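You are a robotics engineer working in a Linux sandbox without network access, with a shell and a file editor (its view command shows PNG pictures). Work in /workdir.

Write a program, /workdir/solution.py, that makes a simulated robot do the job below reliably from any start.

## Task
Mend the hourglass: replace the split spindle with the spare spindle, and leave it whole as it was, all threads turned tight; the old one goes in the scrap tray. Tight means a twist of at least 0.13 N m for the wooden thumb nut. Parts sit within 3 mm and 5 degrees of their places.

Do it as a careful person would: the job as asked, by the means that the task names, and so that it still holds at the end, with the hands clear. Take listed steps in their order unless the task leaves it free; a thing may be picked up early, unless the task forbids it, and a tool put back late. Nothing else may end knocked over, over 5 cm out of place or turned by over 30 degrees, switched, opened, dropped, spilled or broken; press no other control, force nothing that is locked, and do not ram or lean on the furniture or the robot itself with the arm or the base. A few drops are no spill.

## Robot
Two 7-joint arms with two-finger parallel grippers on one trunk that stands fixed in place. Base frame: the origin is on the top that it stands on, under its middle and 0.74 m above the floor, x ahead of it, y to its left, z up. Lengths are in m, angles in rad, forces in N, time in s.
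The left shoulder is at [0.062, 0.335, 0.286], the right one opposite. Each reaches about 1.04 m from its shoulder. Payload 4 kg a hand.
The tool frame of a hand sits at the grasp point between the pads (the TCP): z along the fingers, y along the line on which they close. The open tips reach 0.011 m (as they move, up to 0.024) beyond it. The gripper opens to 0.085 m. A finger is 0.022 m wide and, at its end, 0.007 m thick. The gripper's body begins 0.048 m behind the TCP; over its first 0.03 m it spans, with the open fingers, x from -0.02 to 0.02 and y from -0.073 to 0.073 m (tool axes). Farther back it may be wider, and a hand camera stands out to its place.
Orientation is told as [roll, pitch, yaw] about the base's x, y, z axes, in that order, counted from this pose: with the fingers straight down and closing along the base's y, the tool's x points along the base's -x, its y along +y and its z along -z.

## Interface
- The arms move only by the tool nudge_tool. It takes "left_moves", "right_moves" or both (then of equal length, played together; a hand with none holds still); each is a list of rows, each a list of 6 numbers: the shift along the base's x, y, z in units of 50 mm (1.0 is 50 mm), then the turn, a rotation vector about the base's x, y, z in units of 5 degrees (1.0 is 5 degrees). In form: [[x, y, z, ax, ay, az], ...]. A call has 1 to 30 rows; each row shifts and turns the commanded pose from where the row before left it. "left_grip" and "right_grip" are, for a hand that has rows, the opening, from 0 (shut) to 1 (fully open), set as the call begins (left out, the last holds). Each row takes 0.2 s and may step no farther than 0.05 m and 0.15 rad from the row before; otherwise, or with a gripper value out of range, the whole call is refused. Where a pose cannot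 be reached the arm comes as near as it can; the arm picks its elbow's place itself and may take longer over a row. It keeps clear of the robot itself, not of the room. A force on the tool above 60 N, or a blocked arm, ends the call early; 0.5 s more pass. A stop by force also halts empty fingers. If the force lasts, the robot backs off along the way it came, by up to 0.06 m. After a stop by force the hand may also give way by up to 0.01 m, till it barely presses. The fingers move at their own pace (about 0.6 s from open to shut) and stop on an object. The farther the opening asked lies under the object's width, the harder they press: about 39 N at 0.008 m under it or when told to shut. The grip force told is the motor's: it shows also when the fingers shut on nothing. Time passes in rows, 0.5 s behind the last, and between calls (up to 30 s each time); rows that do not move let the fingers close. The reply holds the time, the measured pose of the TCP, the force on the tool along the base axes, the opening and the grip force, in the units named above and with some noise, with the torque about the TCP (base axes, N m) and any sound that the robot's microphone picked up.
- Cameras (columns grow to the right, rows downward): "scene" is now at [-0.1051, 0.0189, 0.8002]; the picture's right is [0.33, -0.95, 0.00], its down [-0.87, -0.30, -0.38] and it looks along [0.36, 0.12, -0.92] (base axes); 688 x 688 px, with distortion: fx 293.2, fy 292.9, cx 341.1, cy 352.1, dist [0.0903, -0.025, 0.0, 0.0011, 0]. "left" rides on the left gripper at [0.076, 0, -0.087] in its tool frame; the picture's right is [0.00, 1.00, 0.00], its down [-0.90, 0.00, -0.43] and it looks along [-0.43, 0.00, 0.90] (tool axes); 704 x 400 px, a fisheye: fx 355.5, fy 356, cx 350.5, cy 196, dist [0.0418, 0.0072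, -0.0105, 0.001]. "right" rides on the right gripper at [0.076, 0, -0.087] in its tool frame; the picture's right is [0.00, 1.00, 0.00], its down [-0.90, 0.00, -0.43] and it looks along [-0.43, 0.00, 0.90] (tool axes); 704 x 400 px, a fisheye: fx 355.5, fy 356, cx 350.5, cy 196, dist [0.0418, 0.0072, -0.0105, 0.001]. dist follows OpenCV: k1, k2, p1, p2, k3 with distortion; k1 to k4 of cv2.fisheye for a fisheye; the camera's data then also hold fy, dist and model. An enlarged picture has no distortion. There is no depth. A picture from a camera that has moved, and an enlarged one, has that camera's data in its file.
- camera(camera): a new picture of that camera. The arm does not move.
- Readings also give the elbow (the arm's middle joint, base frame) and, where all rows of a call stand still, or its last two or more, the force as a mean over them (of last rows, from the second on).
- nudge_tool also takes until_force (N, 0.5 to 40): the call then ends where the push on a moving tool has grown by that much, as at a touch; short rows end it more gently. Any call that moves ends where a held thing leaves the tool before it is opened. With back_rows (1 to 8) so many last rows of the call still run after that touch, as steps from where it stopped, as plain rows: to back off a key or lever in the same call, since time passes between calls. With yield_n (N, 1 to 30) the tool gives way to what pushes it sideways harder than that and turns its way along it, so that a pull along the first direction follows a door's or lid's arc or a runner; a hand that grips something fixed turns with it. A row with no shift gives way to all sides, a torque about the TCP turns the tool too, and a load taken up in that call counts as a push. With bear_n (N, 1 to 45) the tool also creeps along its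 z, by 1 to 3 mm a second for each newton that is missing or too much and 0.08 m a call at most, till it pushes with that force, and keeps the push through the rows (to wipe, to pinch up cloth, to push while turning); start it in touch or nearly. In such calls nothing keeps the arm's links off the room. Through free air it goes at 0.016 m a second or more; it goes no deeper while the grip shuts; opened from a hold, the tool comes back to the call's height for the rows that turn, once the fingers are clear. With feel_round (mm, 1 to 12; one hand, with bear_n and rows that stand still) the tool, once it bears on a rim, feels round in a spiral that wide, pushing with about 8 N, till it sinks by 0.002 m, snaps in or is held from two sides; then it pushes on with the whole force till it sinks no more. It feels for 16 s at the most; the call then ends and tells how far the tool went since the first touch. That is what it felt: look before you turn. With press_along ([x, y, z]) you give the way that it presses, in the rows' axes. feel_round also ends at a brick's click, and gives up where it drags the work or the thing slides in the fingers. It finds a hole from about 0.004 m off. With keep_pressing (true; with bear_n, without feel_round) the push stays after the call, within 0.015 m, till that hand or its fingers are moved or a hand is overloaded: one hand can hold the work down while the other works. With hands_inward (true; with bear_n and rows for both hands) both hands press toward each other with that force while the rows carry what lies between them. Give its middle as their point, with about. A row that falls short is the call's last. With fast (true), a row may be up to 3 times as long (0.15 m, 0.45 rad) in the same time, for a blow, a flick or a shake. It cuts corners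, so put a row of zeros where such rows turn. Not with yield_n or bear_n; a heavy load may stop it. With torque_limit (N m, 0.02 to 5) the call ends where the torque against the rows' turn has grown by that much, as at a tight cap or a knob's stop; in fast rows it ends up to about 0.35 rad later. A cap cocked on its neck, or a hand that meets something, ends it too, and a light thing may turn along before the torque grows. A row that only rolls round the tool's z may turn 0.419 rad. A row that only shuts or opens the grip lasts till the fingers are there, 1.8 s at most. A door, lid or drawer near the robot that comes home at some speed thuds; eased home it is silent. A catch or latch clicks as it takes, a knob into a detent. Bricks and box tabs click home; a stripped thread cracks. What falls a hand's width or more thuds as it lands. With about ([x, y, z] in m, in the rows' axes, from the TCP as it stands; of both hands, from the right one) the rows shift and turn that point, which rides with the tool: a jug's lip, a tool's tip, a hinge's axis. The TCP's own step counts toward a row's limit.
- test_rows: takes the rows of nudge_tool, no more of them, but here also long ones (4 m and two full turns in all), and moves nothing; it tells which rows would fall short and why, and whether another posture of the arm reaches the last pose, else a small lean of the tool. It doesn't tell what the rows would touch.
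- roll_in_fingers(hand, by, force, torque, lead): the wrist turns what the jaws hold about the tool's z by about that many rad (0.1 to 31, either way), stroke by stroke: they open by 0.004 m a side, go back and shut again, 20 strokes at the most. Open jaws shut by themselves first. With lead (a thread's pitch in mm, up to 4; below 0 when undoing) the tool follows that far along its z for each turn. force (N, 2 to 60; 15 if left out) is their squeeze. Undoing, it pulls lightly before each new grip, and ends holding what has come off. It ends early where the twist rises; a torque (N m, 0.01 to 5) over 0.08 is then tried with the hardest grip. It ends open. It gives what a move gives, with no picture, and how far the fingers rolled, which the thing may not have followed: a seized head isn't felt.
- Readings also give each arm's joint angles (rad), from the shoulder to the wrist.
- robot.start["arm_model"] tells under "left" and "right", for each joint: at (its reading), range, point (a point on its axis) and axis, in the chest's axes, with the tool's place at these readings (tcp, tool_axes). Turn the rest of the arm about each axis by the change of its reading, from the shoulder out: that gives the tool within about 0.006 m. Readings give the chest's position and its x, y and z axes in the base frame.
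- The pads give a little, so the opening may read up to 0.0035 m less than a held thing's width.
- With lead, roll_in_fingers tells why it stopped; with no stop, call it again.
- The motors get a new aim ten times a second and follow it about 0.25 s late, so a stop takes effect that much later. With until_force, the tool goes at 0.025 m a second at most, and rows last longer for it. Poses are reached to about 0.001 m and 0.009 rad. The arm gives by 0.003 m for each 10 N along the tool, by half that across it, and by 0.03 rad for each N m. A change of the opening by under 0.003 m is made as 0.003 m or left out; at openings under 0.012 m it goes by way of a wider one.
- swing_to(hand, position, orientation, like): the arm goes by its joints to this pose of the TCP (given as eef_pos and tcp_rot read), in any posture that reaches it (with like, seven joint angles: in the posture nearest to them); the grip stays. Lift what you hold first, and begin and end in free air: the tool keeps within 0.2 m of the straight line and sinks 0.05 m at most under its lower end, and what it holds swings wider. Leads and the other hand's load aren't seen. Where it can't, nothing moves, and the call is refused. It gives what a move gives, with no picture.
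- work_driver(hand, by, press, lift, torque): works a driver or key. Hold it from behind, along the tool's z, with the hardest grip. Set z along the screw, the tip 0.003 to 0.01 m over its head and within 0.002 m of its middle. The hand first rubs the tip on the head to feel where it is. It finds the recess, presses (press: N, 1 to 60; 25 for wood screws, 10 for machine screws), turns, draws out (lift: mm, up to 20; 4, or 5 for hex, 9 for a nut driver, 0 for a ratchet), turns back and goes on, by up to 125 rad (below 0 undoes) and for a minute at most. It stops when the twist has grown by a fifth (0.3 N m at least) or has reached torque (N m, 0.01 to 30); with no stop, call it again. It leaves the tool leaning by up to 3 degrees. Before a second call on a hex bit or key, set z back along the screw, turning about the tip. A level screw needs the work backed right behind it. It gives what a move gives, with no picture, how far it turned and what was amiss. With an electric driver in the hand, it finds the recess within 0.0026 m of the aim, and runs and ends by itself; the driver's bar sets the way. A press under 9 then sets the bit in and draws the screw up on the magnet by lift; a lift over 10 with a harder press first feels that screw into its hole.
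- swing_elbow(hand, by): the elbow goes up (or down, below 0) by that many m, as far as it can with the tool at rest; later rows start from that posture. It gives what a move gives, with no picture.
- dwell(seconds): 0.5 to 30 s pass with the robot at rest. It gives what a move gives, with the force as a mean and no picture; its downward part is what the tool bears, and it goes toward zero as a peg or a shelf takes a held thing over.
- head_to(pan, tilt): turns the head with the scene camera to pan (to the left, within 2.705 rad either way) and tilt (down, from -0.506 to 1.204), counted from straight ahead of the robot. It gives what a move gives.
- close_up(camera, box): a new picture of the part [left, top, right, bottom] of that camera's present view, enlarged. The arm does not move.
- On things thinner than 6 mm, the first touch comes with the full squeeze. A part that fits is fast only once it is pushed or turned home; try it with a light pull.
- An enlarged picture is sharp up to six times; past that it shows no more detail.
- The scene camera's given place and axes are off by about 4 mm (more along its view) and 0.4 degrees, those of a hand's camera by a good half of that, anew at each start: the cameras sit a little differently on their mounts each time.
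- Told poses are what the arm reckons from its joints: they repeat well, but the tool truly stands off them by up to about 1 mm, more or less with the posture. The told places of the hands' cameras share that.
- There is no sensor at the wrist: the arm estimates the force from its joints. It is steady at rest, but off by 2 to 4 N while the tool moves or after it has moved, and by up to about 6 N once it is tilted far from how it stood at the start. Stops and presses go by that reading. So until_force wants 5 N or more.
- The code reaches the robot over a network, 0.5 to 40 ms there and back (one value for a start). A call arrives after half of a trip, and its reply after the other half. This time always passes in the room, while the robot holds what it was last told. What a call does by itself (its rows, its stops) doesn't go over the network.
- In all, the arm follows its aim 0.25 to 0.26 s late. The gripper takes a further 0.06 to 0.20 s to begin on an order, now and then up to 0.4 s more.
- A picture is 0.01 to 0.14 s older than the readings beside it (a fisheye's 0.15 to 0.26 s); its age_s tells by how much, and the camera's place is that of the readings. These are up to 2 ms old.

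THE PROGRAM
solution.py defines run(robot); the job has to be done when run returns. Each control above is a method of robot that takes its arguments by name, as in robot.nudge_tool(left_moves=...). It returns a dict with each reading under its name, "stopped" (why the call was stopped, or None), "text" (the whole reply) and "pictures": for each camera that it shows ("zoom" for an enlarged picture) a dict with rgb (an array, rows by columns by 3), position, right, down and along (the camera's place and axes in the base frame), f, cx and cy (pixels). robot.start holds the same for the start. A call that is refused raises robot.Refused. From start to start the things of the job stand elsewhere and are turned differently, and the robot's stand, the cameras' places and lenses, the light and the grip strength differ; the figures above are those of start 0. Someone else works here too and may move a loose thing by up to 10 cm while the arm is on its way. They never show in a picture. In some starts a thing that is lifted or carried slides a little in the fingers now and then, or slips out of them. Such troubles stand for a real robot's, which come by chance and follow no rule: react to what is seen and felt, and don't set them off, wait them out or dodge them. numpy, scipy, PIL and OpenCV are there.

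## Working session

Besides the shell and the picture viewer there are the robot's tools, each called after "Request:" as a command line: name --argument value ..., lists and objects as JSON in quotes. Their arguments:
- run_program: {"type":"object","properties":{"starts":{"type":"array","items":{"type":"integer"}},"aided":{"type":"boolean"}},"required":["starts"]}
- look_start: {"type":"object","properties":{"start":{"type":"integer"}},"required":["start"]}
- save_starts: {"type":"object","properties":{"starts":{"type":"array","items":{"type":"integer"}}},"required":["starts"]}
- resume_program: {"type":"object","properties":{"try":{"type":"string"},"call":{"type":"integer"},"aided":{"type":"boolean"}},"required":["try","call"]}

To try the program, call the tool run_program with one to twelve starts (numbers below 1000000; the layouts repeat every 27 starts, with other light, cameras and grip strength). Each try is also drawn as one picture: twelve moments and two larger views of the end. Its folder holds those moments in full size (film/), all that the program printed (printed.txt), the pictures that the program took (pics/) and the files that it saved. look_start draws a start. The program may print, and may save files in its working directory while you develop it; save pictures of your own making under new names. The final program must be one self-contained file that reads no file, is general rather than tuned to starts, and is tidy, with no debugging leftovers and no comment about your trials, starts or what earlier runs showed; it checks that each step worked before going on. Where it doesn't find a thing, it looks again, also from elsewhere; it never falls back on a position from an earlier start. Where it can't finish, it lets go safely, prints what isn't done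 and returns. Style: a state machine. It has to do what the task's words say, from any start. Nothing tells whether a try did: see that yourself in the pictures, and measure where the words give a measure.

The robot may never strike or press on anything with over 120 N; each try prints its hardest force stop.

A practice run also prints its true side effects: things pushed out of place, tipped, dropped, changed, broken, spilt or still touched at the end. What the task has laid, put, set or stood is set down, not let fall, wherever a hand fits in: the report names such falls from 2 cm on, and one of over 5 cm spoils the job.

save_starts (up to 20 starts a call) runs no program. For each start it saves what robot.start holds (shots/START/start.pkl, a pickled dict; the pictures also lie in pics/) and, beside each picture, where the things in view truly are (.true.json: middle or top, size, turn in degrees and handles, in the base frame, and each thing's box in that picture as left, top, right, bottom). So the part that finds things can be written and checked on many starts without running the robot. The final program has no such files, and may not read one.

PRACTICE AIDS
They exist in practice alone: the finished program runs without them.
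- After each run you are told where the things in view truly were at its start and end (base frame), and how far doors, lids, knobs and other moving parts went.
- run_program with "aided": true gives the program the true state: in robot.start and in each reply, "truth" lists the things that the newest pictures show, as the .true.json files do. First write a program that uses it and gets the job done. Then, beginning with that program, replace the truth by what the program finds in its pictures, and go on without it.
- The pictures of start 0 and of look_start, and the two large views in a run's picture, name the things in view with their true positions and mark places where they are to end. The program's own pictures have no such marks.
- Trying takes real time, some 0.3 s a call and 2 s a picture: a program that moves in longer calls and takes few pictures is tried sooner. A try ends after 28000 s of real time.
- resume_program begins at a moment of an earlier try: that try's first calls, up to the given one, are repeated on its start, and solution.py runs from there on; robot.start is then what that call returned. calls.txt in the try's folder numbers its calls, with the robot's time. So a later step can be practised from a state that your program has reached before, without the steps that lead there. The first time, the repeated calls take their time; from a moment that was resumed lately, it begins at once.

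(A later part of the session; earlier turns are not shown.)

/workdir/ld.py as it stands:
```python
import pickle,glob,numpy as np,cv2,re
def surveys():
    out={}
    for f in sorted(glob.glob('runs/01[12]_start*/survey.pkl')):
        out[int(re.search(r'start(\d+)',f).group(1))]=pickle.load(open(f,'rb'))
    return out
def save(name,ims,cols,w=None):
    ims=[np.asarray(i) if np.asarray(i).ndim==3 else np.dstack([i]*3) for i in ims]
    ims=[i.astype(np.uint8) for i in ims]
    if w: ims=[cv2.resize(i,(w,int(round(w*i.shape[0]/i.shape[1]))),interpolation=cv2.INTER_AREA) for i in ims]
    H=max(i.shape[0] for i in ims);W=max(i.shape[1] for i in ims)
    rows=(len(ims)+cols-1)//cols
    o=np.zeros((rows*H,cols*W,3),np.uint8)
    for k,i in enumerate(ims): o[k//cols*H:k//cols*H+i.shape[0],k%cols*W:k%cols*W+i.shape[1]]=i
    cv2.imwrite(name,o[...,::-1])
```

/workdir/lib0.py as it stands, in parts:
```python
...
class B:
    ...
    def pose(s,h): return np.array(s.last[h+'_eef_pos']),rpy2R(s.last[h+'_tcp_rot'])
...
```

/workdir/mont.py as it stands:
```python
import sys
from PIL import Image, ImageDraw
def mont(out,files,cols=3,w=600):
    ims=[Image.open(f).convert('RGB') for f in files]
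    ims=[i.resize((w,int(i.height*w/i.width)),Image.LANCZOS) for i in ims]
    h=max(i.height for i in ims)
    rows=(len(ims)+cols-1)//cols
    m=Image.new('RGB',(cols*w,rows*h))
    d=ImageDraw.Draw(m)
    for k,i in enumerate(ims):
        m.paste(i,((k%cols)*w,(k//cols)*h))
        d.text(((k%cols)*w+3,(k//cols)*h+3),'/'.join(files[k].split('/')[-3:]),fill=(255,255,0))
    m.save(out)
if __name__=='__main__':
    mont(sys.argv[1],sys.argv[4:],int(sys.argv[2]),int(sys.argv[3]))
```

```bash
cd /workdir; python3 -c "
import json,numpy as np
for i in range(27):
    t=json.load(open(f'shots/{i}/pics/000_scene.true.json'))['things']
    d={x['name']:x for x in t}
    def g(n):
        if n not in d: return None
        return (np.round(d[n].get('centre',d[n].get('top'))[:2],3).tolist(),d[n]['yaw'])
    print(i,g('hourglass base'),g('spare spindle'),g('scrap tray'),g('hourglass leaflet'))
"; tail -n 14 runs/010_start0/printed.txt | cut -c1-250; ls runs/010_start0/film; python3 mont.py pics/a.png 2 900 runs/010_start0/pics/008_left.png runs/010_start0/pics/030_scene.png
```

```text
0 ([0.222, 0.016], 58.0) ([0.102, -0.14], 90.0) ([0.092, 0.21], 180.0) None
1 ([0.169, 0.033], -106.0) ([0.098, 0.14], -90.0) ([0.108, -0.21], 0.0) ([0.418, -0.086], -75.0)
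2 ([0.185, -0.065], 52.0) ([0.202, -0.19], 90.0) ([0.192, 0.16], 180.0) None
3 ([0.177, -0.008], -122.0) ([0.098, 0.14], -90.0) ([0.108, -0.21], 0.0) ([0.397, -0.102], -84.0)
4 ([0.148, 0.014], -120.0) ([0.048, 0.19], -90.0) ([0.058, -0.16], 0.0) ([0.368, -0.178], -88.0)
5 ([0.28, -0.075], 31.0) ([0.152, -0.24], 90.0) ([0.142, 0.11], 180.0) None
6 ([0.205, -0.22], 45.0) ([0.102, -0.19], 90.0) ([0.187, -0.02], -95.0) None
7 ([0.169, 0.0], -128.0) ([0.098, 0.14], -90.0) ([0.108, -0.21], 0.0) ([0.43, -0.194], -75.0)
8 ([0.149, 0.042], -81.0) ([0.048, 0.19], -90.0) ([0.058, -0.16], 0.0) ([0.361, -0.098], -85.0)
9 ([0.188, -0.051], -114.0) ([0.098, 0.14], -90.0) ([0.108, -0.21], 0.0) ([0.453, -0.156], -99.0)
10 ([0.177, 0.072], -126.0) ([0.098, 0.14], -90.0) ([0.108, -0.21], 0.0) ([0.46, -0.075], -81.0)
11 ([0.185, 0.046], 99.0) ([0.102, -0.14], 90.0) ([0.092, 0.21], 180.0) None
12 ([0.165, -0.075], -84.0) ([0.098, 0.14], -90.0) ([0.108, -0.21], 0.0) ([0.41, -0.196], -102.0)
13 ([0.23, 0.014], 123.0) ([0.202, -0.14], 90.0) ([0.192, 0.21], 180.0) None
14 ([0.15, -0.022], -126.0) ([0.098, 0.14], -90.0) ([0.108, -0.21], 0.0) ([0.411, -0.09], -96.0)
15 ([0.18, -0.008], -89.0) ([0.048, 0.19], -90.0) ([0.058, -0.16], 0.0) ([0.395, -0.18], -94.0)
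16 ([0.197, -0.016], 65.0) ([0.102, -0.14], 90.0) ([0.092, 0.21], 180.0) None
17 ([0.172, 0.039], -76.0) ([0.098, 0.14], -90.0) ([0.08, -0.132], 178.0) ([0.423, -0.115], -73.0)
18 ([0.056, -0.148], 121.0) ([0.152, -0.14], 90.0) ([0.194, 0.045], 148.0) None
19 ([0.172, -0.041], 84.0) ([0.052, -0.19], 90.0) ([0.042, 0.16], 180.0) None
20 ([0.163, 0.134], -83.0) ([0.048, 0.19], -90.0) ([0.058, -0.16], 0.0) ([0.411, -0.112], -85.0)
21 ([0.163, 0.043], -34.0) ([0.048, 0.19], -90.0) ([0.058, -0.16], 0.0) ([0.403, -0.125], -85.0)
22 ([0.233, -0.032], 99.0) ([0.152, -0.19], 90.0) ([0.142, 0.16], 180.0) None
23 ([0.082, -0.147], 67.0) ([0.152, -0.24], 90.0) ([0.185, 0.033], 153.0) None
24 ([0.137, -0.049], -92.0) ([0.098, 0.14], -90.0) ([0.108, -0.21], 0.0) ([0.446, -0.113], -102.0)
25 ([0.16, -0.024], -123.0) ([0.098, 0.14], -90.0) ([0.108, -0.21], 0.0) ([0.471, -0.152], -84.0)
26 ([0.15, -0.106], 101.0) ([0.052, -0.19], 90.0) ([0.042, 0.16], 180.0) None
right go [ 0.262 -0.009  0.189] err [-0.7  0.7  0.6] ang 0.47 J [0.887, 0.316, -0.164, 1.897, 0.073, 0.934, 0.56] F [-0.7, -1.9, 1.7]
 t22 w33 [0.2613, -0.0083, 0.1896] y-86 F [-0.7, -1.9, 1.7] Tz 0.11 g 0.0337 0.0 |n [0.262, -0.009, 0.173] rel0 b [0.222, 0.016] 58.0 0  
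undo t25 w48 [0.2612, -0.0082, 0.1896] y-45 F [1.7, 1.9, -1.1] Tz -0.02 g 0.0211 18.4 |n [0.262, -0.009, 0.173] rel23 b [0.222, 0.016] 58.0 0  
do t27 w60 [0.2614, -0.0081, 0.1895] y-75 F [0.2, 2.6, 0.0] Tz 0.04 g 0.0209 19.1 |n [0.262, -0.009, 0.173] rel-6 b [0.222, 0.016] 58.0 0  
do t29 w67 [0.2614, -0.0079, 0.1894] y-85 F [-0.7, 1.4, 1.1] Tz 0.16 g 0.0211 19.3 |n [0.262, -0.009, 0.173] rel-11 b [0.222, 0.016] 58.0 0  
do t31 w76 [0.2614, -0.0087, 0.1891] y-95 F [0.3, 1.1, -0.5] Tz 0.24 g 0.022 21.2 |n [0.262, -0.009, 0.173] rel-11 b [0.222, 0.016] 58.0 0  
do t32 w83 [0.2619, -0.0085, 0.1895] y-105 F [-1.2, 0.1, -0.9] Tz 0.22 g 0.0216 19.5 |n [0.262, -0.008, 0.173] rel-11 b [0.223, 0.016] 58.0 0  
do t35 w96 [0.2617, -0.0082, 0.1901] y-136 F [0.8, 1.0, -0.8] Tz 0.0 g 0.0216 20.5 |n [0.262, -0.009, 0.173] rel-13 b [0.222, 0.016] 58.0 0  
hard t37 w106 [0.2612, -0.0087, 0.1897] y-146 F [0.5, 1.4, -0.6] Tz 0.01 g 0.0216 36.9 |n [0.262, -0.009, 0.173] rel-13 b [0.222, 0.016] 58.0 0  
hard t39 w116 [0.2613, -0.0087, 0.1896] y-165 F [0.8, 0.7, -1.7] Tz 0.36 g 0.0211 35.5 |n [0.262, -0.009, 0.173] rel-22 b [0.222, 0.016] 58.0 0  
hard t42 w129 [0.2608, -0.0089, 0.1895] y155 F [-1.4, -0.4, 0.6] Tz 0.37 g 0.0211 36.0 |n [0.261, -0.009, 0.173] rel-25 b [0.222, 0.016] 57.0 0  
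hard t46 w151 [0.2614, -0.0085, 0.1892] y95 F [-1.9, 0.0, -1.3] Tz 0.06 g 0.0216 36.3 |n [0.262, -0.008, 0.173] rel-26 b [0.222, 0.017] 58.0 0  
undo t48 w162 [0.2623, -0.0083, 0.1899] y124 F [2.5, 2.9, -0.9] Tz -0.13 g 0.0211 34.4 |n [0.262, -0.007, 0.174] rel-25 b [0.222, 0.016] 59.0 0  
undo t50 w174 [0.2625, -0.008, 0.1901] y154 F [4.1, 1.8, -0.7] Tz 0.02 g 0.0211 35.5 |n [0.262, -0.008, 0.174] rel1 b [0.222, 0.016] 59.0 1  
00_0s.png
01_5s.png
02_15s.png
03_15s.png
04_20s.png
05_25s.png
06_31s.png
07_37s.png
08_46s.png
09_46s.png
10_50s.png
11_50s.png
```

View /workdir/pics/a.png

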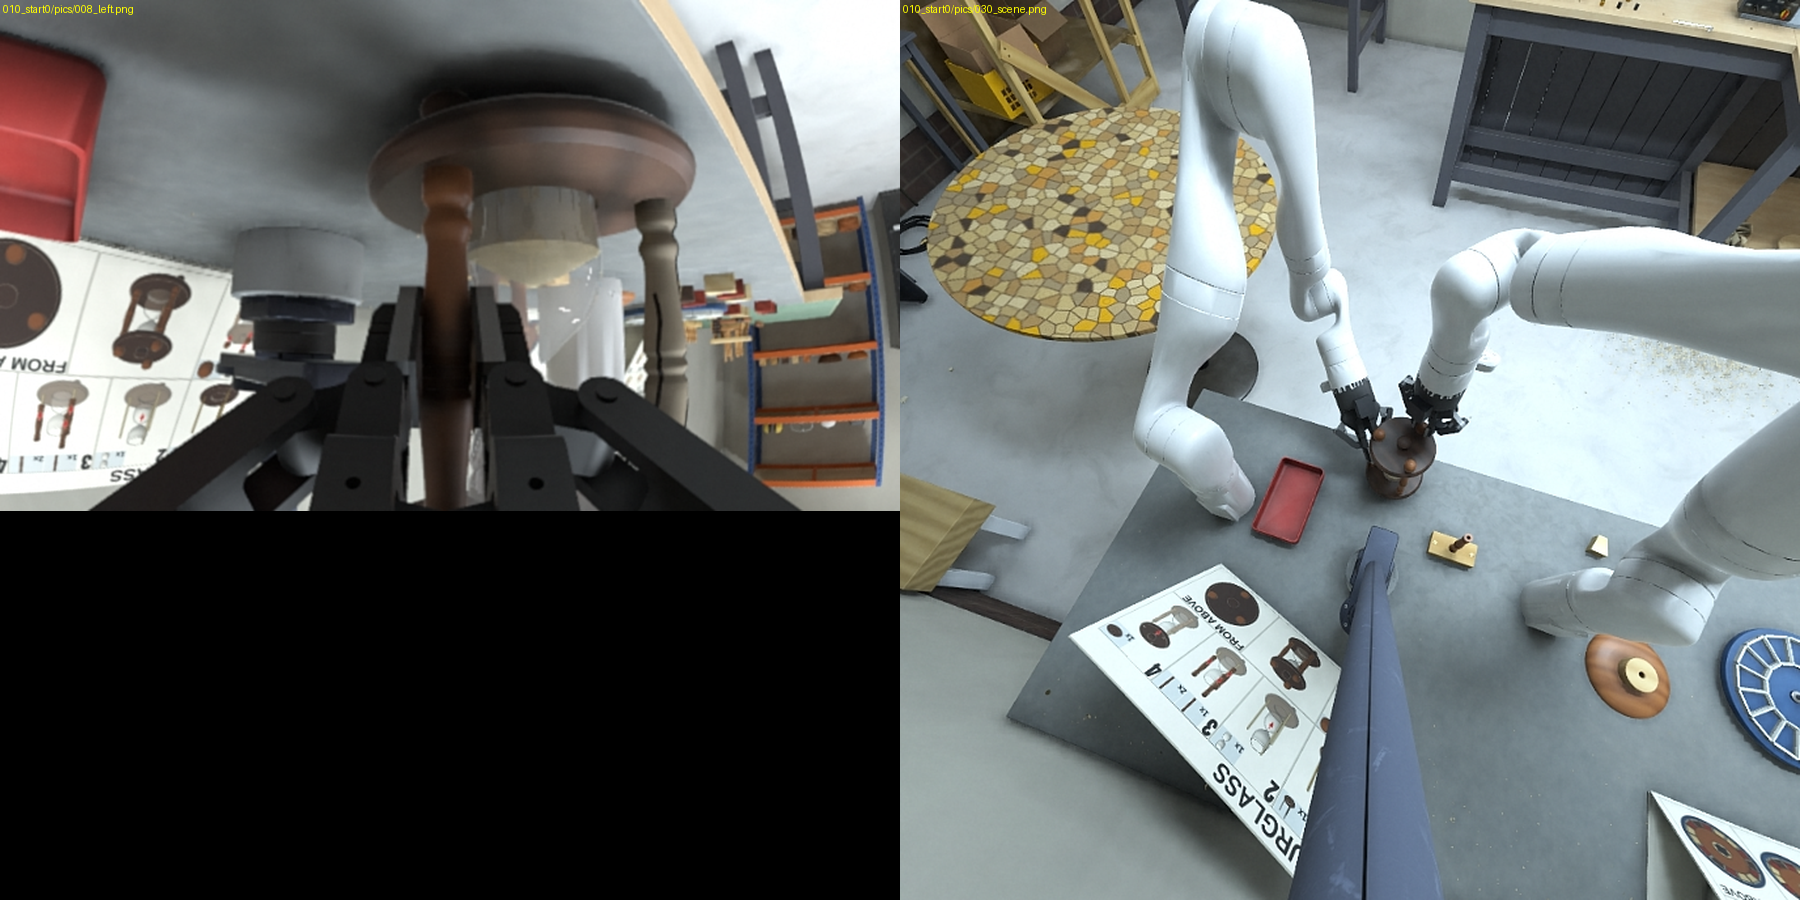

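```bash
cd /workdir; mkdir -p src; cat > src/a_head.py <<'E'
import enum

import cv2
import numpy as np
from scipy.optimize import least_squares
from scipy.spatial.transform import Rotation

TAU = 2 * np.pi
UP = np.array([0.0, 0.0, 1.0])
SIDE = {"left": 1, "right": -1}

# The hourglass and its parts (m). A profile lists (radius, height) pairs.
ROD_CIRCLE = 0.0475
ROD_TOP = 0.171
PLATE_RADIUS = 0.0615
PLATE_TOP = 0.162
NUT_MIDDLE = 0.173
SPINDLE_TOP = 0.147
SPARE_TOP = 0.128
NUT = [(0.007, 0.0), (0.0095, 0.005), (0.0105, 0.011), (0.0095, 0.016), (0.006, 0.0202), (0.0, 0.022)]
KNOB = [(0.0115, 0.0085), (0.012, 0.0105), (0.0095, 0.0138), (0.0, 0.016)]
PLATE = [(0.0585, -0.015), (0.0615, -0.011), (0.0615, -0.004), (0.0585, 0.0)]


def wrap(angle, period=TAU):
    return (angle + period / 2) % period - period / 2


def heading(angle):
    return np.array([np.cos(angle), np.sin(angle), 0.0])


def bearing(vector):
    return np.arctan2(vector[1], vector[0])


def at(place, z):
    return np.array([place[0], place[1], z])


def turn(vector):
    return Rotation.from_rotvec(vector).as_matrix()


def rod_places(pose, z):
    """The three rods of an hourglass whose pose is (x, y, bearing of the first rod)."""
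    return [at(pose, z) + ROD_CIRCLE * heading(pose[2] + k * TAU / 3) for k in range(3)]
E
cat > src/b_view.py <<'E'


# ---------------------------------------------------------------- pictures

class View:
    """An enlarged, undistorted picture with its camera. mount corrects the camera's told place."""

    def __init__(self, picture, mount=np.zeros(6)):
        self.rgb = cv2.GaussianBlur(picture["rgb"].astype(np.float32), (0, 0), 1.0)
        self.told_place = np.array(picture["position"], float)
        self.told_axes = Rotation.from_matrix(
            np.array([picture["right"], picture["down"], picture["along"]], float).T).as_matrix()
        self.focal = picture["f"]
        self.centre = np.array([picture["cx"], picture["cy"]])
        self.correct(mount)

    def correct(self, mount):
        self.place = self.told_place + self.told_axes @ mount[:3]
        self.axes = self.told_axes @ turn(mount[3:])

    def project(self, points):
        local = (np.asarray(points) - self.place) @ self.axes
        return self.centre + self.focal * local[..., :2] / np.maximum(local[..., 2:], 1e-3)

    def on_level(self, pixels, z):
        """Where the rays through these pixels meet the level z."""
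        flat = (np.asarray(pixels, float) - self.centre) / self.focal
        rays = np.concatenate([flat, np.ones_like(flat[..., :1])], -1) @ self.axes.T
        return self.place + rays * (z - self.place[2]) / np.minimum(rays[..., 2:], -1e-3)

    def shows(self, pixels):
        height, width = self.rgb.shape[:2]
        return ((pixels > 1) & (pixels < [width - 2, height - 2])).all(-1)

    def sample(self, pixels, image=None):
        pixels = np.asarray(pixels, np.float32)
        return cv2.remap(self.rgb if image is None else image, pixels[..., 0], pixels[..., 1],
                         cv2.INTER_LINEAR, borderMode=cv2.BORDER_REPLICATE)


class Chart:
    """A square grid in the base frame, onto which a picture is laid at a chosen level."""

    def __init__(self, middle, half, step):
        self.step = step
        self.origin = np.array(middle[:2]) - half
        ticks = np.arange(int(2 * half / step) + 1) * step
        self.xy = self.origin + np.stack(np.meshgrid(ticks, ticks, indexing="ij"), -1)

    def lay(self, view, z, image=None):
        pixels = view.project(np.dstack([self.xy, np.full(self.xy.shape[:2], z)]))
        return view.sample(pixels, image) * (view.shows(pixels) if np.ndim(image) == 2
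                                             else view.shows(pixels)[..., None])

    def mean(self, values, radius, inner=0.0):
        """The mean of values over a disc or ring round each cell."""
        reach = int(radius / self.step) + 1
        distance = np.hypot(*np.mgrid[-reach:reach + 1, -reach:reach + 1]) * self.step
        kernel = ((distance <= radius) & (distance >= inner)).astype(np.float32)
        return cv2.filter2D(values.astype(np.float32), -1, kernel / kernel.sum())

    def shifted(self, values, offset):
        """What lies at this offset from each cell."""
        move = np.float32([[1, 0, -offset[1] / self.step], [0, 1, -offset[0] / self.step]])
        return cv2.warpAffine(values, move, values.shape[::-1])

    def peak(self, values):
        cell = np.unravel_index(np.argmax(values), values.shape)
        return self.xy[cell], cell


def tints(rgb, grey):
    """Red over green, green over blue and brightness, as logarithms, against the table's colour."""
    level = np.log((rgb + 6) / (grey + 6))
    return level[..., 0] - level[..., 1], level[..., 1] - level[..., 2], level[..., 1]


def ramp(values, low, high):
    return np.clip((values - low) / (high - low), 0, 1).astype(np.float32)


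def cherry(rgb, grey):
    """How much each pixel looks like the orange wood of the nuts and the sound spindles."""
    red, yellow, _ = tints(rgb, grey)
    return ramp(red, 0.15, 0.4) * ramp(yellow, 0.15, 0.45)


def table_colour(view, middle=(0.08, 0.0), half=0.22):
    """The commonest colour on the table's level round a place."""
    colours = Chart(middle, half, 0.006).lay(view, 0.0).reshape(-1, 3)
    colours = colours[colours.min(1) > 20]
    levels = np.log(colours)
    features = np.column_stack([levels[:, 0] - levels[:, 1], levels[:, 1] - levels[:, 2], levels[:, 1] / 4])
    probes = features[::max(1, len(features) // 200)]
    near = np.linalg.norm(features[None] - probes[:, None], axis=2) < 0.05
    return np.median(colours[near[np.argmax(near.sum(1))]], axis=0)
E
cat > t1.py <<'E'
exec(open('src/a_head.py').read()+open('src/b_view.py').read())
from ld import *
S=surveys()
ims=[]
for k,s in S.items():
    v=View(s['zoom']); g=table_colour(v)
    T={t['name']:t for t in s['truth']}
    out=[]
    for n,P in (('nut',np.array(T['wooden thumb nut']['centre'])+[0,0,.004]),('plate',np.array(T['hourglass top']['centre'])+[.025,0.0,0]),('tray',T['scrap tray'].get('top',T['scrap tray'].get('centre'))),('block',np.array(T['spare spindle']['centre'])*[1,1,0]+[-.012,0.012,.02]),('spare',np.array(T['spare spindle']['centre'])+[0,0,.03])):
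        c=v.sample(v.project(np.array(P))[None,None])[0,0]
        out.append(n+' '+str(np.round(tints(c,g),2)))
    print(k,g.round(),*out)
    r,y,b=tints(v.rgb,g)
    if k in (0,31,45): ims+=[np.clip(v.rgb/g*110,0,255),np.clip(r*200+60,0,255),np.clip(y*200+60,0,255),cherry(v.rgb,g)*255]
save('pics/a.png',ims,4,480)
E
python3 t1.py
```

```text
0 [125. 142. 149.] nut [0.05 0.02 0.46] plate [ 0.08  0.01 -0.08] tray [ 0.77  0.03 -0.44] block [ 0.3   0.46 -0.81] spare [ 0.55  0.29 -1.73]
28 [121. 127. 124.] nut [ 0.4   0.32 -0.18] plate [ 0.23  0.13 -0.71] tray [ 0.91  0.06 -0.66] block [0.18 0.36 0.38] spare [0.21 0.36 0.23]
29 [134. 135. 131.] nut [ 0.42  0.41 -0.36] plate [0.07 0.   0.12] tray [ 0.7   0.01 -0.32] block [0.18 0.35 0.18] spare [ 0.43  0.37 -1.04]
31 [127. 123. 118.] nut [ 0.4   0.35 -0.12] plate [ 0.24  0.12 -0.71] tray [ 0.84  0.05 -0.64] block [0.19 0.39 0.35] spare [ 0.38  0.39 -0.16]
32 [116. 118. 119.] nut [0.34 0.27 0.01] plate [ 0.13  0.03 -0.02] tray [ 0.7   0.03 -0.27] block [ 0.22  0.38 -0.08] spare [ 0.38  0.24 -0.76]
33 [125. 130. 127.] nut [ 0.43  0.41 -0.56] plate [ 0.11  0.04 -0.13] tray [ 0.58  0.01 -0.16] block [0.2  0.37 0.05] spare [ 0.34  0.27 -0.88]
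34 [123. 133. 142.] nut [ 0.42  0.4  -0.17] plate [ 0.21  0.1  -0.64] tray [ 0.9   0.04 -0.66] block [0.21 0.39 0.27] spare [ 0.4   0.33 -0.33]
35 [110. 115. 117.] nut [0.33 0.25 0.03] plate [ 0.19  0.1  -0.73] tray [ 0.86  0.06 -0.72] block [0.19 0.37 0.37] spare [ 0.32  0.42 -0.05]
37 [121. 118. 116.] nut [ 0.44  0.41 -0.24] plate [ 0.19  0.11 -0.66] tray [ 0.88  0.05 -0.63] block [0.2  0.39 0.22] spare [ 0.26  0.18 -0.64]
39 [117. 114. 109.] nut [ 0.34  0.25 -0.01] plate [ 0.21  0.13 -0.75] tray [ 0.9   0.05 -0.65] block [0.19 0.37 0.37] spare [ 0.42  0.4  -0.43]
44 [109. 118. 127.] nut [ 0.39  0.34 -0.05] plate [ 0.18  0.1  -0.63] tray [ 0.86  0.04 -0.56] block [0.21 0.4  0.26] spare [ 0.42  0.37 -0.52]
45 [138. 137. 130.] nut [ 0.39  0.36 -0.27] plate [ 0.1   0.03 -0.14] tray [ 0.66  0.03 -0.31] block [ 0.06 -0.   -0.16] spare [ 0.26  0.2  -0.85]
46 [117. 124. 125.] nut [ 0.35  0.28 -0.04] plate [0.09 0.01 0.03] tray [ 0.76  0.03 -0.44] block [0.21 0.4  0.01] spare [ 0.38  0.32 -0.94]
```

View /workdir/pics/a.png

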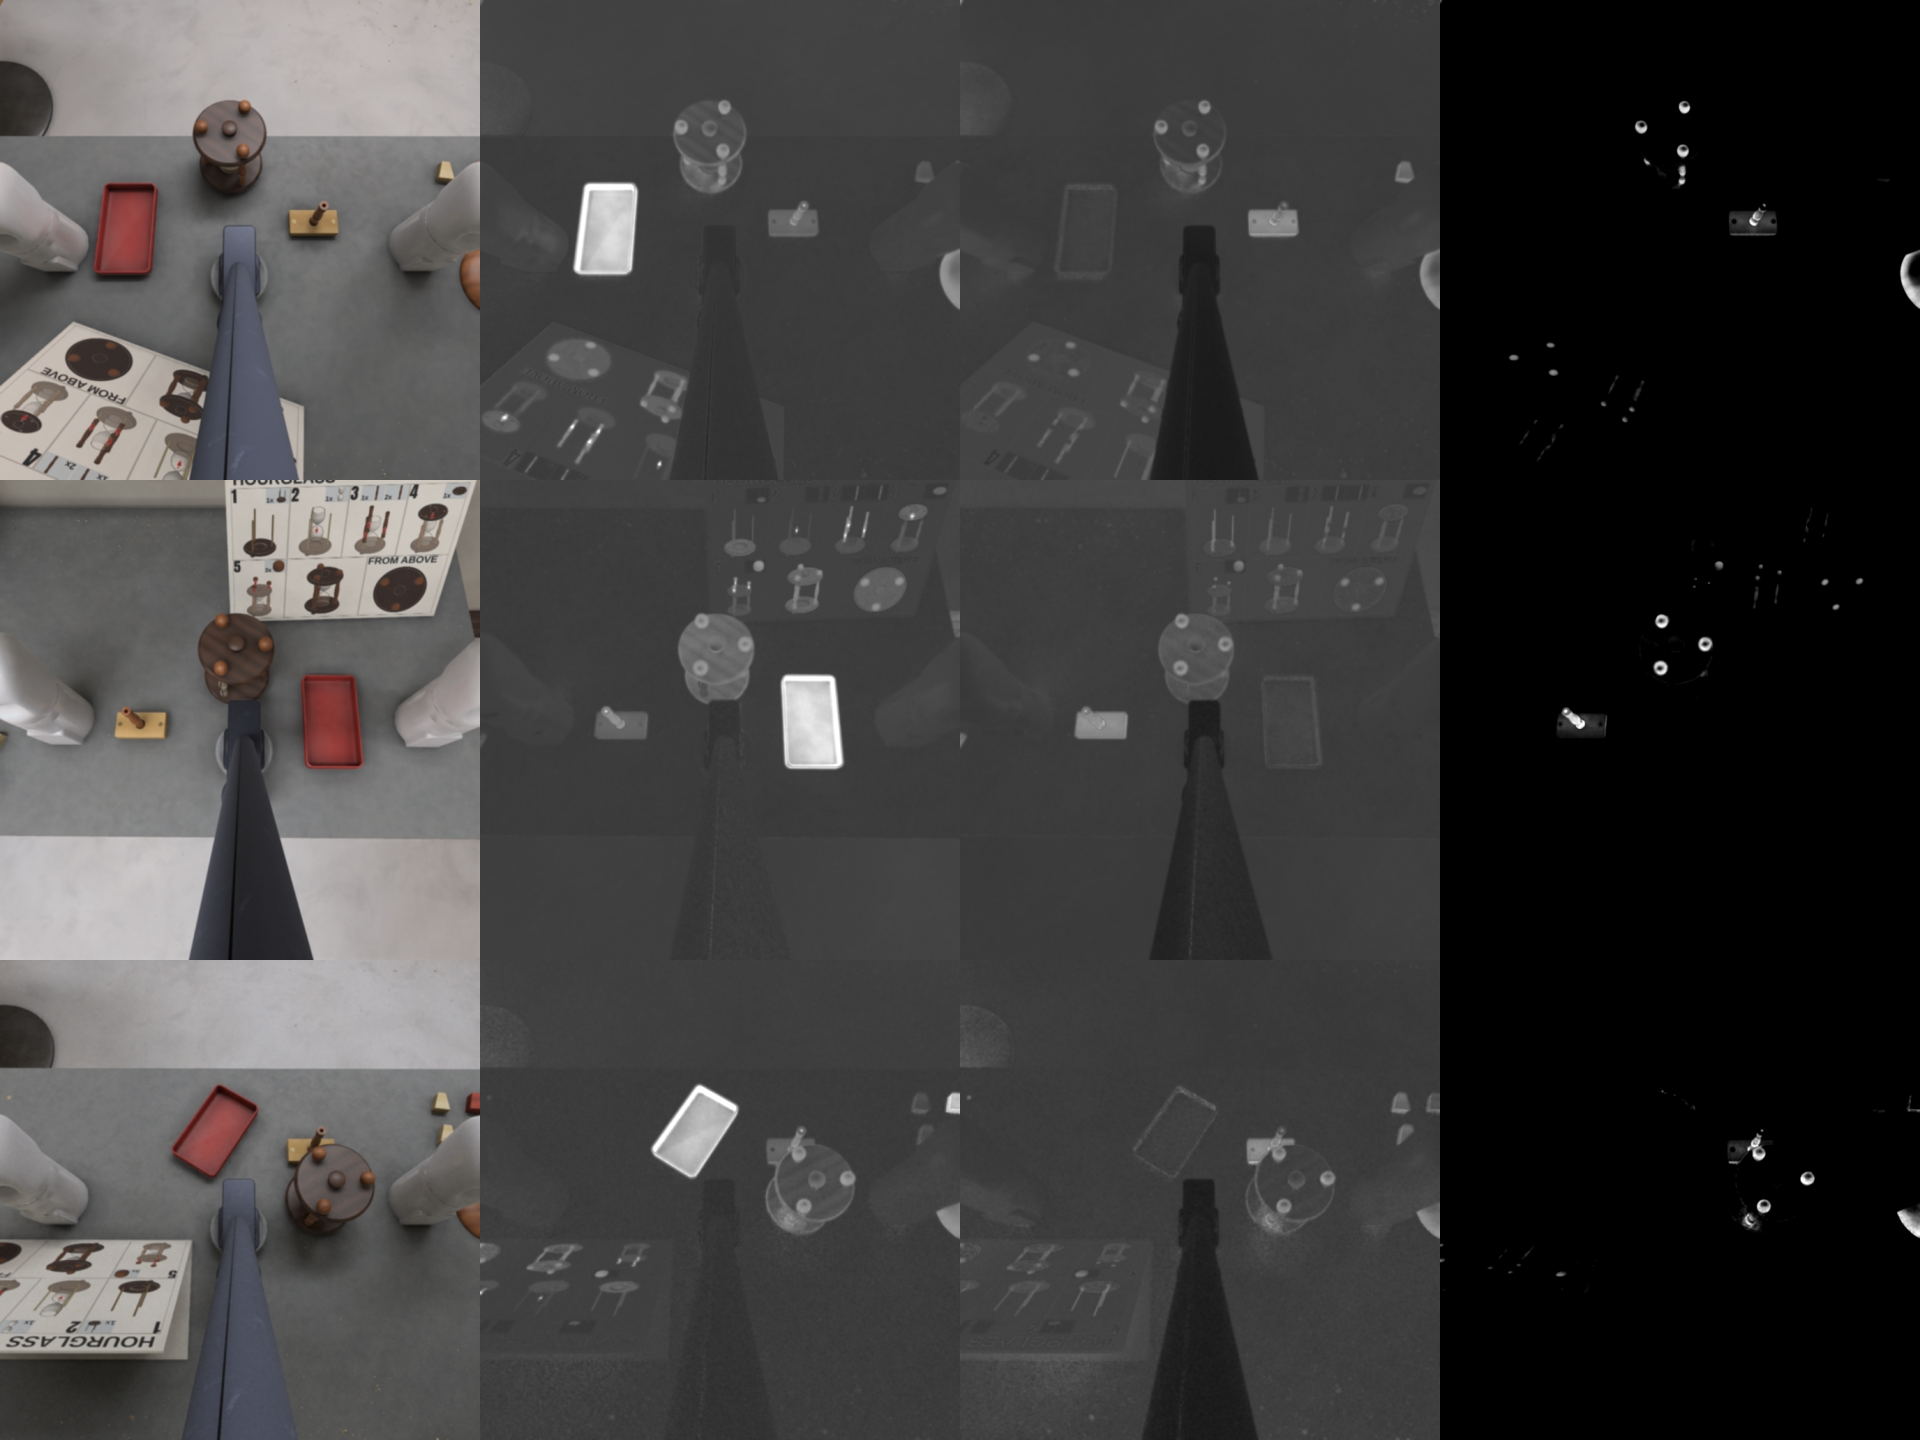

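```bash
cd /workdir; cat > src/c_find.py <<'E'


def find_nut_triangle(view, grey, middle, half, step):
    """The pose of the hourglass from its three nuts, and how well they show (0 to 1)."""
    chart = Chart(middle, half, step)
    wood = chart.lay(view, NUT_MIDDLE + 0.002, cherry(view.rgb, grey))
    nuts = chart.mean(wood, 0.0095) - chart.mean(wood, 0.018, 0.013)
    best = (0.0, None)
    for angle in np.radians(np.arange(0, 120, 2.5)):
        three = np.array([chart.shifted(nuts, rod) for rod in rod_places((0, 0, angle), 0)])
        score = np.sqrt(np.maximum(three.min(0), 0) * np.maximum(three.mean(0), 0))
        place, cell = chart.peak(score)
        if score[cell] > best[0]:
            best = (score[cell], np.array([*place, angle]))
    return best[1], best[0]


def oblong(length, width, angle, step):
    """A turned rectangle as an averaging kernel."""
    reach = int(np.hypot(length, width) / 2 / step) + 1
    x, y = np.mgrid[-reach:reach + 1, -reach:reach + 1] * step
    along, across = x * np.cos(angle) + y * np.sin(angle), y * np.cos(angle) - x * np.sin(angle)
    kernel = ramp(length / 2 - abs(along), -step / 2, step / 2) * ramp(width / 2 - abs(across), -step / 2, step / 2)
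    return kernel / kernel.sum()


def find_tray(view, grey, middle, half):
    """The tray's pose (x, y, bearing of its length) and the share of it that shows."""
    red, yellow, _ = tints(view.rgb, grey)
    chart = Chart(middle, half, 0.003)
    paint = chart.lay(view, TRAY_SIZE[2], ramp(red - yellow, 0.25, 0.4))
    best = (0.0, None)
    for angle in np.radians(np.arange(0, 180, 3)):
        score = cv2.filter2D(paint, -1, oblong(*TRAY_SIZE[:2], angle, chart.step), borderType=cv2.BORDER_CONSTANT)
        _, cell = chart.peak(score)
        if score[cell] > best[0]:
            best = (score[cell], np.array([*chart.xy[score > 0.995 * score[cell]].mean(0), angle]))
    return best[1], best[0]


def find_spare(view, grey, middle, half, step):
    """Where an upright cherry spindle stands in a yellow block, and how well that shows."""
    red, yellow, bright = tints(view.rgb, grey)
    chart = Chart(middle, half, step)
    block = ramp(yellow - red, 0.04, 0.12) * ramp(yellow, 0.18, 0.28) * ramp(bright, -0.6, -0.3)
    wood = ramp(red, 0.15, 0.3) * ramp(yellow, 0.08, 0.2) * ramp(red - yellow, -0.12, -0.04) \
        * ramp(yellow - red, -0.45, -0.3)
    heights = np.linspace(0.03, SPARE_TOP - 0.004, 12)
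    shaft = np.mean([chart.lay(view, z, wood) for z in heights], axis=0)
    slim = chart.mean(shaft, 0.004) - chart.mean(shaft, 0.016, 0.011)
    score = np.maximum(slim, 0) * np.sqrt(np.clip(chart.mean(chart.lay(view, 0.02, block), 0.04), 0, 0.3) / 0.3)
    place, cell = chart.peak(score)
    return place, score[cell]


def find_printed_sheets(view, grey):
    """Outlines, on the table's level, of the printed sheets that stand about."""
    light = view.rgb[..., 1]
    paper = cv2.morphologyEx(light, cv2.MORPH_CLOSE, np.ones((9, 9), np.uint8))
    red, yellow, _ = tints(cv2.dilate(view.rgb, np.ones((9, 9), np.uint8)), grey)
    marks = ((paper > 1.15 * grey[1]) & (light < 0.8 * paper) & (np.hypot(red, yellow) < 0.17)).astype(np.uint8)
    dense = cv2.blur(marks.astype(np.float32), (61, 61)) > 0.025
    count, labels = cv2.connectedComponents(cv2.dilate(dense.astype(np.uint8), np.ones((25, 25), np.uint8)))
    sheets = []
    for label in range(1, count):
        rows, columns = np.nonzero((labels == label) & (marks > 0))
        if len(rows) > 400:
            hull = cv2.convexHull(np.column_stack([columns, rows]))[:, 0]
            sheets.append(view.on_level(hull, 0.0)[:, :2])
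    return sheets


def find_bare_table(view, grey, chart):
    """For each cell of the chart, how far the bare table reaches round it."""
    red, yellow, bright = tints(cv2.GaussianBlur(view.rgb, (0, 0), 1.2), grey)
    steep = np.hypot(*np.gradient(bright)) > 0.035
    plain = (np.hypot(red, yellow) < 0.07) & (bright > -0.8) & (bright < 0.3) & ~steep
    bare = (chart.lay(view, 0.0, plain.astype(np.float32)) > 0.5).astype(np.uint8)
    count, labels, stats, _ = cv2.connectedComponentsWithStats(1 - bare)
    bare[(stats[:, cv2.CC_STAT_AREA] * chart.step ** 2 < 0.008 ** 2)[labels]] = 1
    count, labels = cv2.connectedComponents(cv2.erode(bare, np.ones((3, 3), np.uint8)), connectivity=4)
    under_robot = labels[np.linalg.norm(chart.xy, axis=2) < 0.13]
    keep = [label for label in range(1, count) if (under_robot == label).sum() * chart.step ** 2 > 0.03 ** 2]
    table = np.pad(np.isin(labels, keep), 1).astype(np.uint8)
    return cv2.distanceTransform(table, cv2.DIST_L2, 5)[1:-1, 1:-1] * chart.step
E
sed -i 's/^SPARE_TOP = 0.128/SPARE_TOP = 0.128\nTRAY_SIZE = (0.17, 0.10, 0.03)/' src/a_head.py
cat > t1.py <<'E'
import glob,time
exec(''.join(open(f).read() for f in sorted(glob.glob('src/[abc]_*.py'))))
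from ld import *
S=surveys()
ims=[]
for k,s in S.items():
    t0=time.time()
    v=View(s['zoom']); g=table_colour(v)
    T={t['name']:t for t in s['truth']}
    p,sc=find_nut_triangle(v,g,(0.15,0),0.33,0.002)
    b=T['hourglass base']
    o=f"{k} hg {np.round((p[:2]-b['centre'][:2])*1000)} {np.degrees(wrap(p[2]-np.radians(b['yaw']-90),TAU/3)):.1f} {sc:.2f}"
    q,sc=find_tray(v,g,(0.12,0),0.38); b=T['scrap tray']
    o+=f" tray {np.round((q[:2]-b.get('top',b.get('centre'))[:2])*1000)} {np.degrees(wrap(q[2]-np.radians(b['yaw']),TAU/2)):.1f} {sc:.2f}"
    r,sc=find_spare(v,g,(0.12,0),0.36,0.002); b=T['spare spindle']
    o+=f" spare {np.round((r[:2]-b['centre'][:2])*1000)} {sc:.2f}"
    sh=find_printed_sheets(v,g)
    ch=Chart((0.12,0),0.39,0.003); bare=find_bare_table(v,g,ch)
    im=ch.lay(v,0.0).copy(); im[bare>0.02]*=[.7,1.2,.7]; im[bare>0.075]*=[.7,1,1.5]
    im=np.clip(im,0,255).astype(np.uint8)
    for h in sh: cv2.polylines(im,[((h-ch.origin)/ch.step)[:,::-1].astype(np.int32)],True,(255,0,255),1)
    ims.append(cv2.resize(im[::-1,::-1],(450,450)))
    print(o,len(sh),'%.1fs'%(time.time()-t0))
save('pics/a.png',ims,4)
E
python3 t1.py
```

```text
0 hg [-14.   4.] -0.5 0.53 tray [-12.  -0.] 0.0 0.99 spare [-14.   8.] 0.70 1 0.8s
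28 hg [ 3. -5.] 1.0 0.55 tray [ 5. -2.] 0.0 1.00 spare [ 8. -4.] 0.75 1 0.6s
29 hg [ 1. -3.] 0.5 0.56 tray [-1. -4.] 0.0 0.99 spare [ 6. -4.] 0.65 2 0.6s
31 hg [-4. -6.] 0.0 0.58 tray [-3. -3.] 0.0 0.99 spare [ 4. -4.] 0.74 1 0.6s
32 hg [-8.  7.] 1.5 0.59 tray [-7.  6.] 0.0 0.99 spare [-2.  4.] 0.72 1 0.5s
33 hg [ 3. -0.] 0.0 0.61 tray [3. 3.] -1.0 1.00 spare [-2.  4.] 0.63 1 0.6s
34 hg [-7.  2.] 0.5 0.58 tray [-6.  6.] 0.0 0.99 spare [-2.  2.] 0.75 1 0.6s
35 hg [-1. -4.] -1.5 0.62 tray [ 1. -1.] 0.0 0.99 spare [ 6. -4.] 0.76 1 0.7s
37 hg [-7.  4.] -1.5 0.61 tray [-7.  6.] 0.0 1.00 spare [-2.  6.] 0.75 1 0.6s
39 hg [1. 1.] -1.0 0.59 tray [1. 4.] 0.0 1.00 spare [8. 4.] 0.75 1 0.6s
44 hg [-4.  1.] 1.0 0.59 tray [-2.  1.] 2.0 0.99 spare [-4.  2.] 0.74 1 0.5s
45 hg [-0.  4.] 1.5 0.48 tray [-1.  4.] -1.0 0.99 spare [0. 6.] 0.54 1 0.5s
46 hg [-0.  1.] 1.0 0.53 tray [ 2. -1.] 0.0 0.99 spare [2. 2.] 0.69 2 0.5s
```

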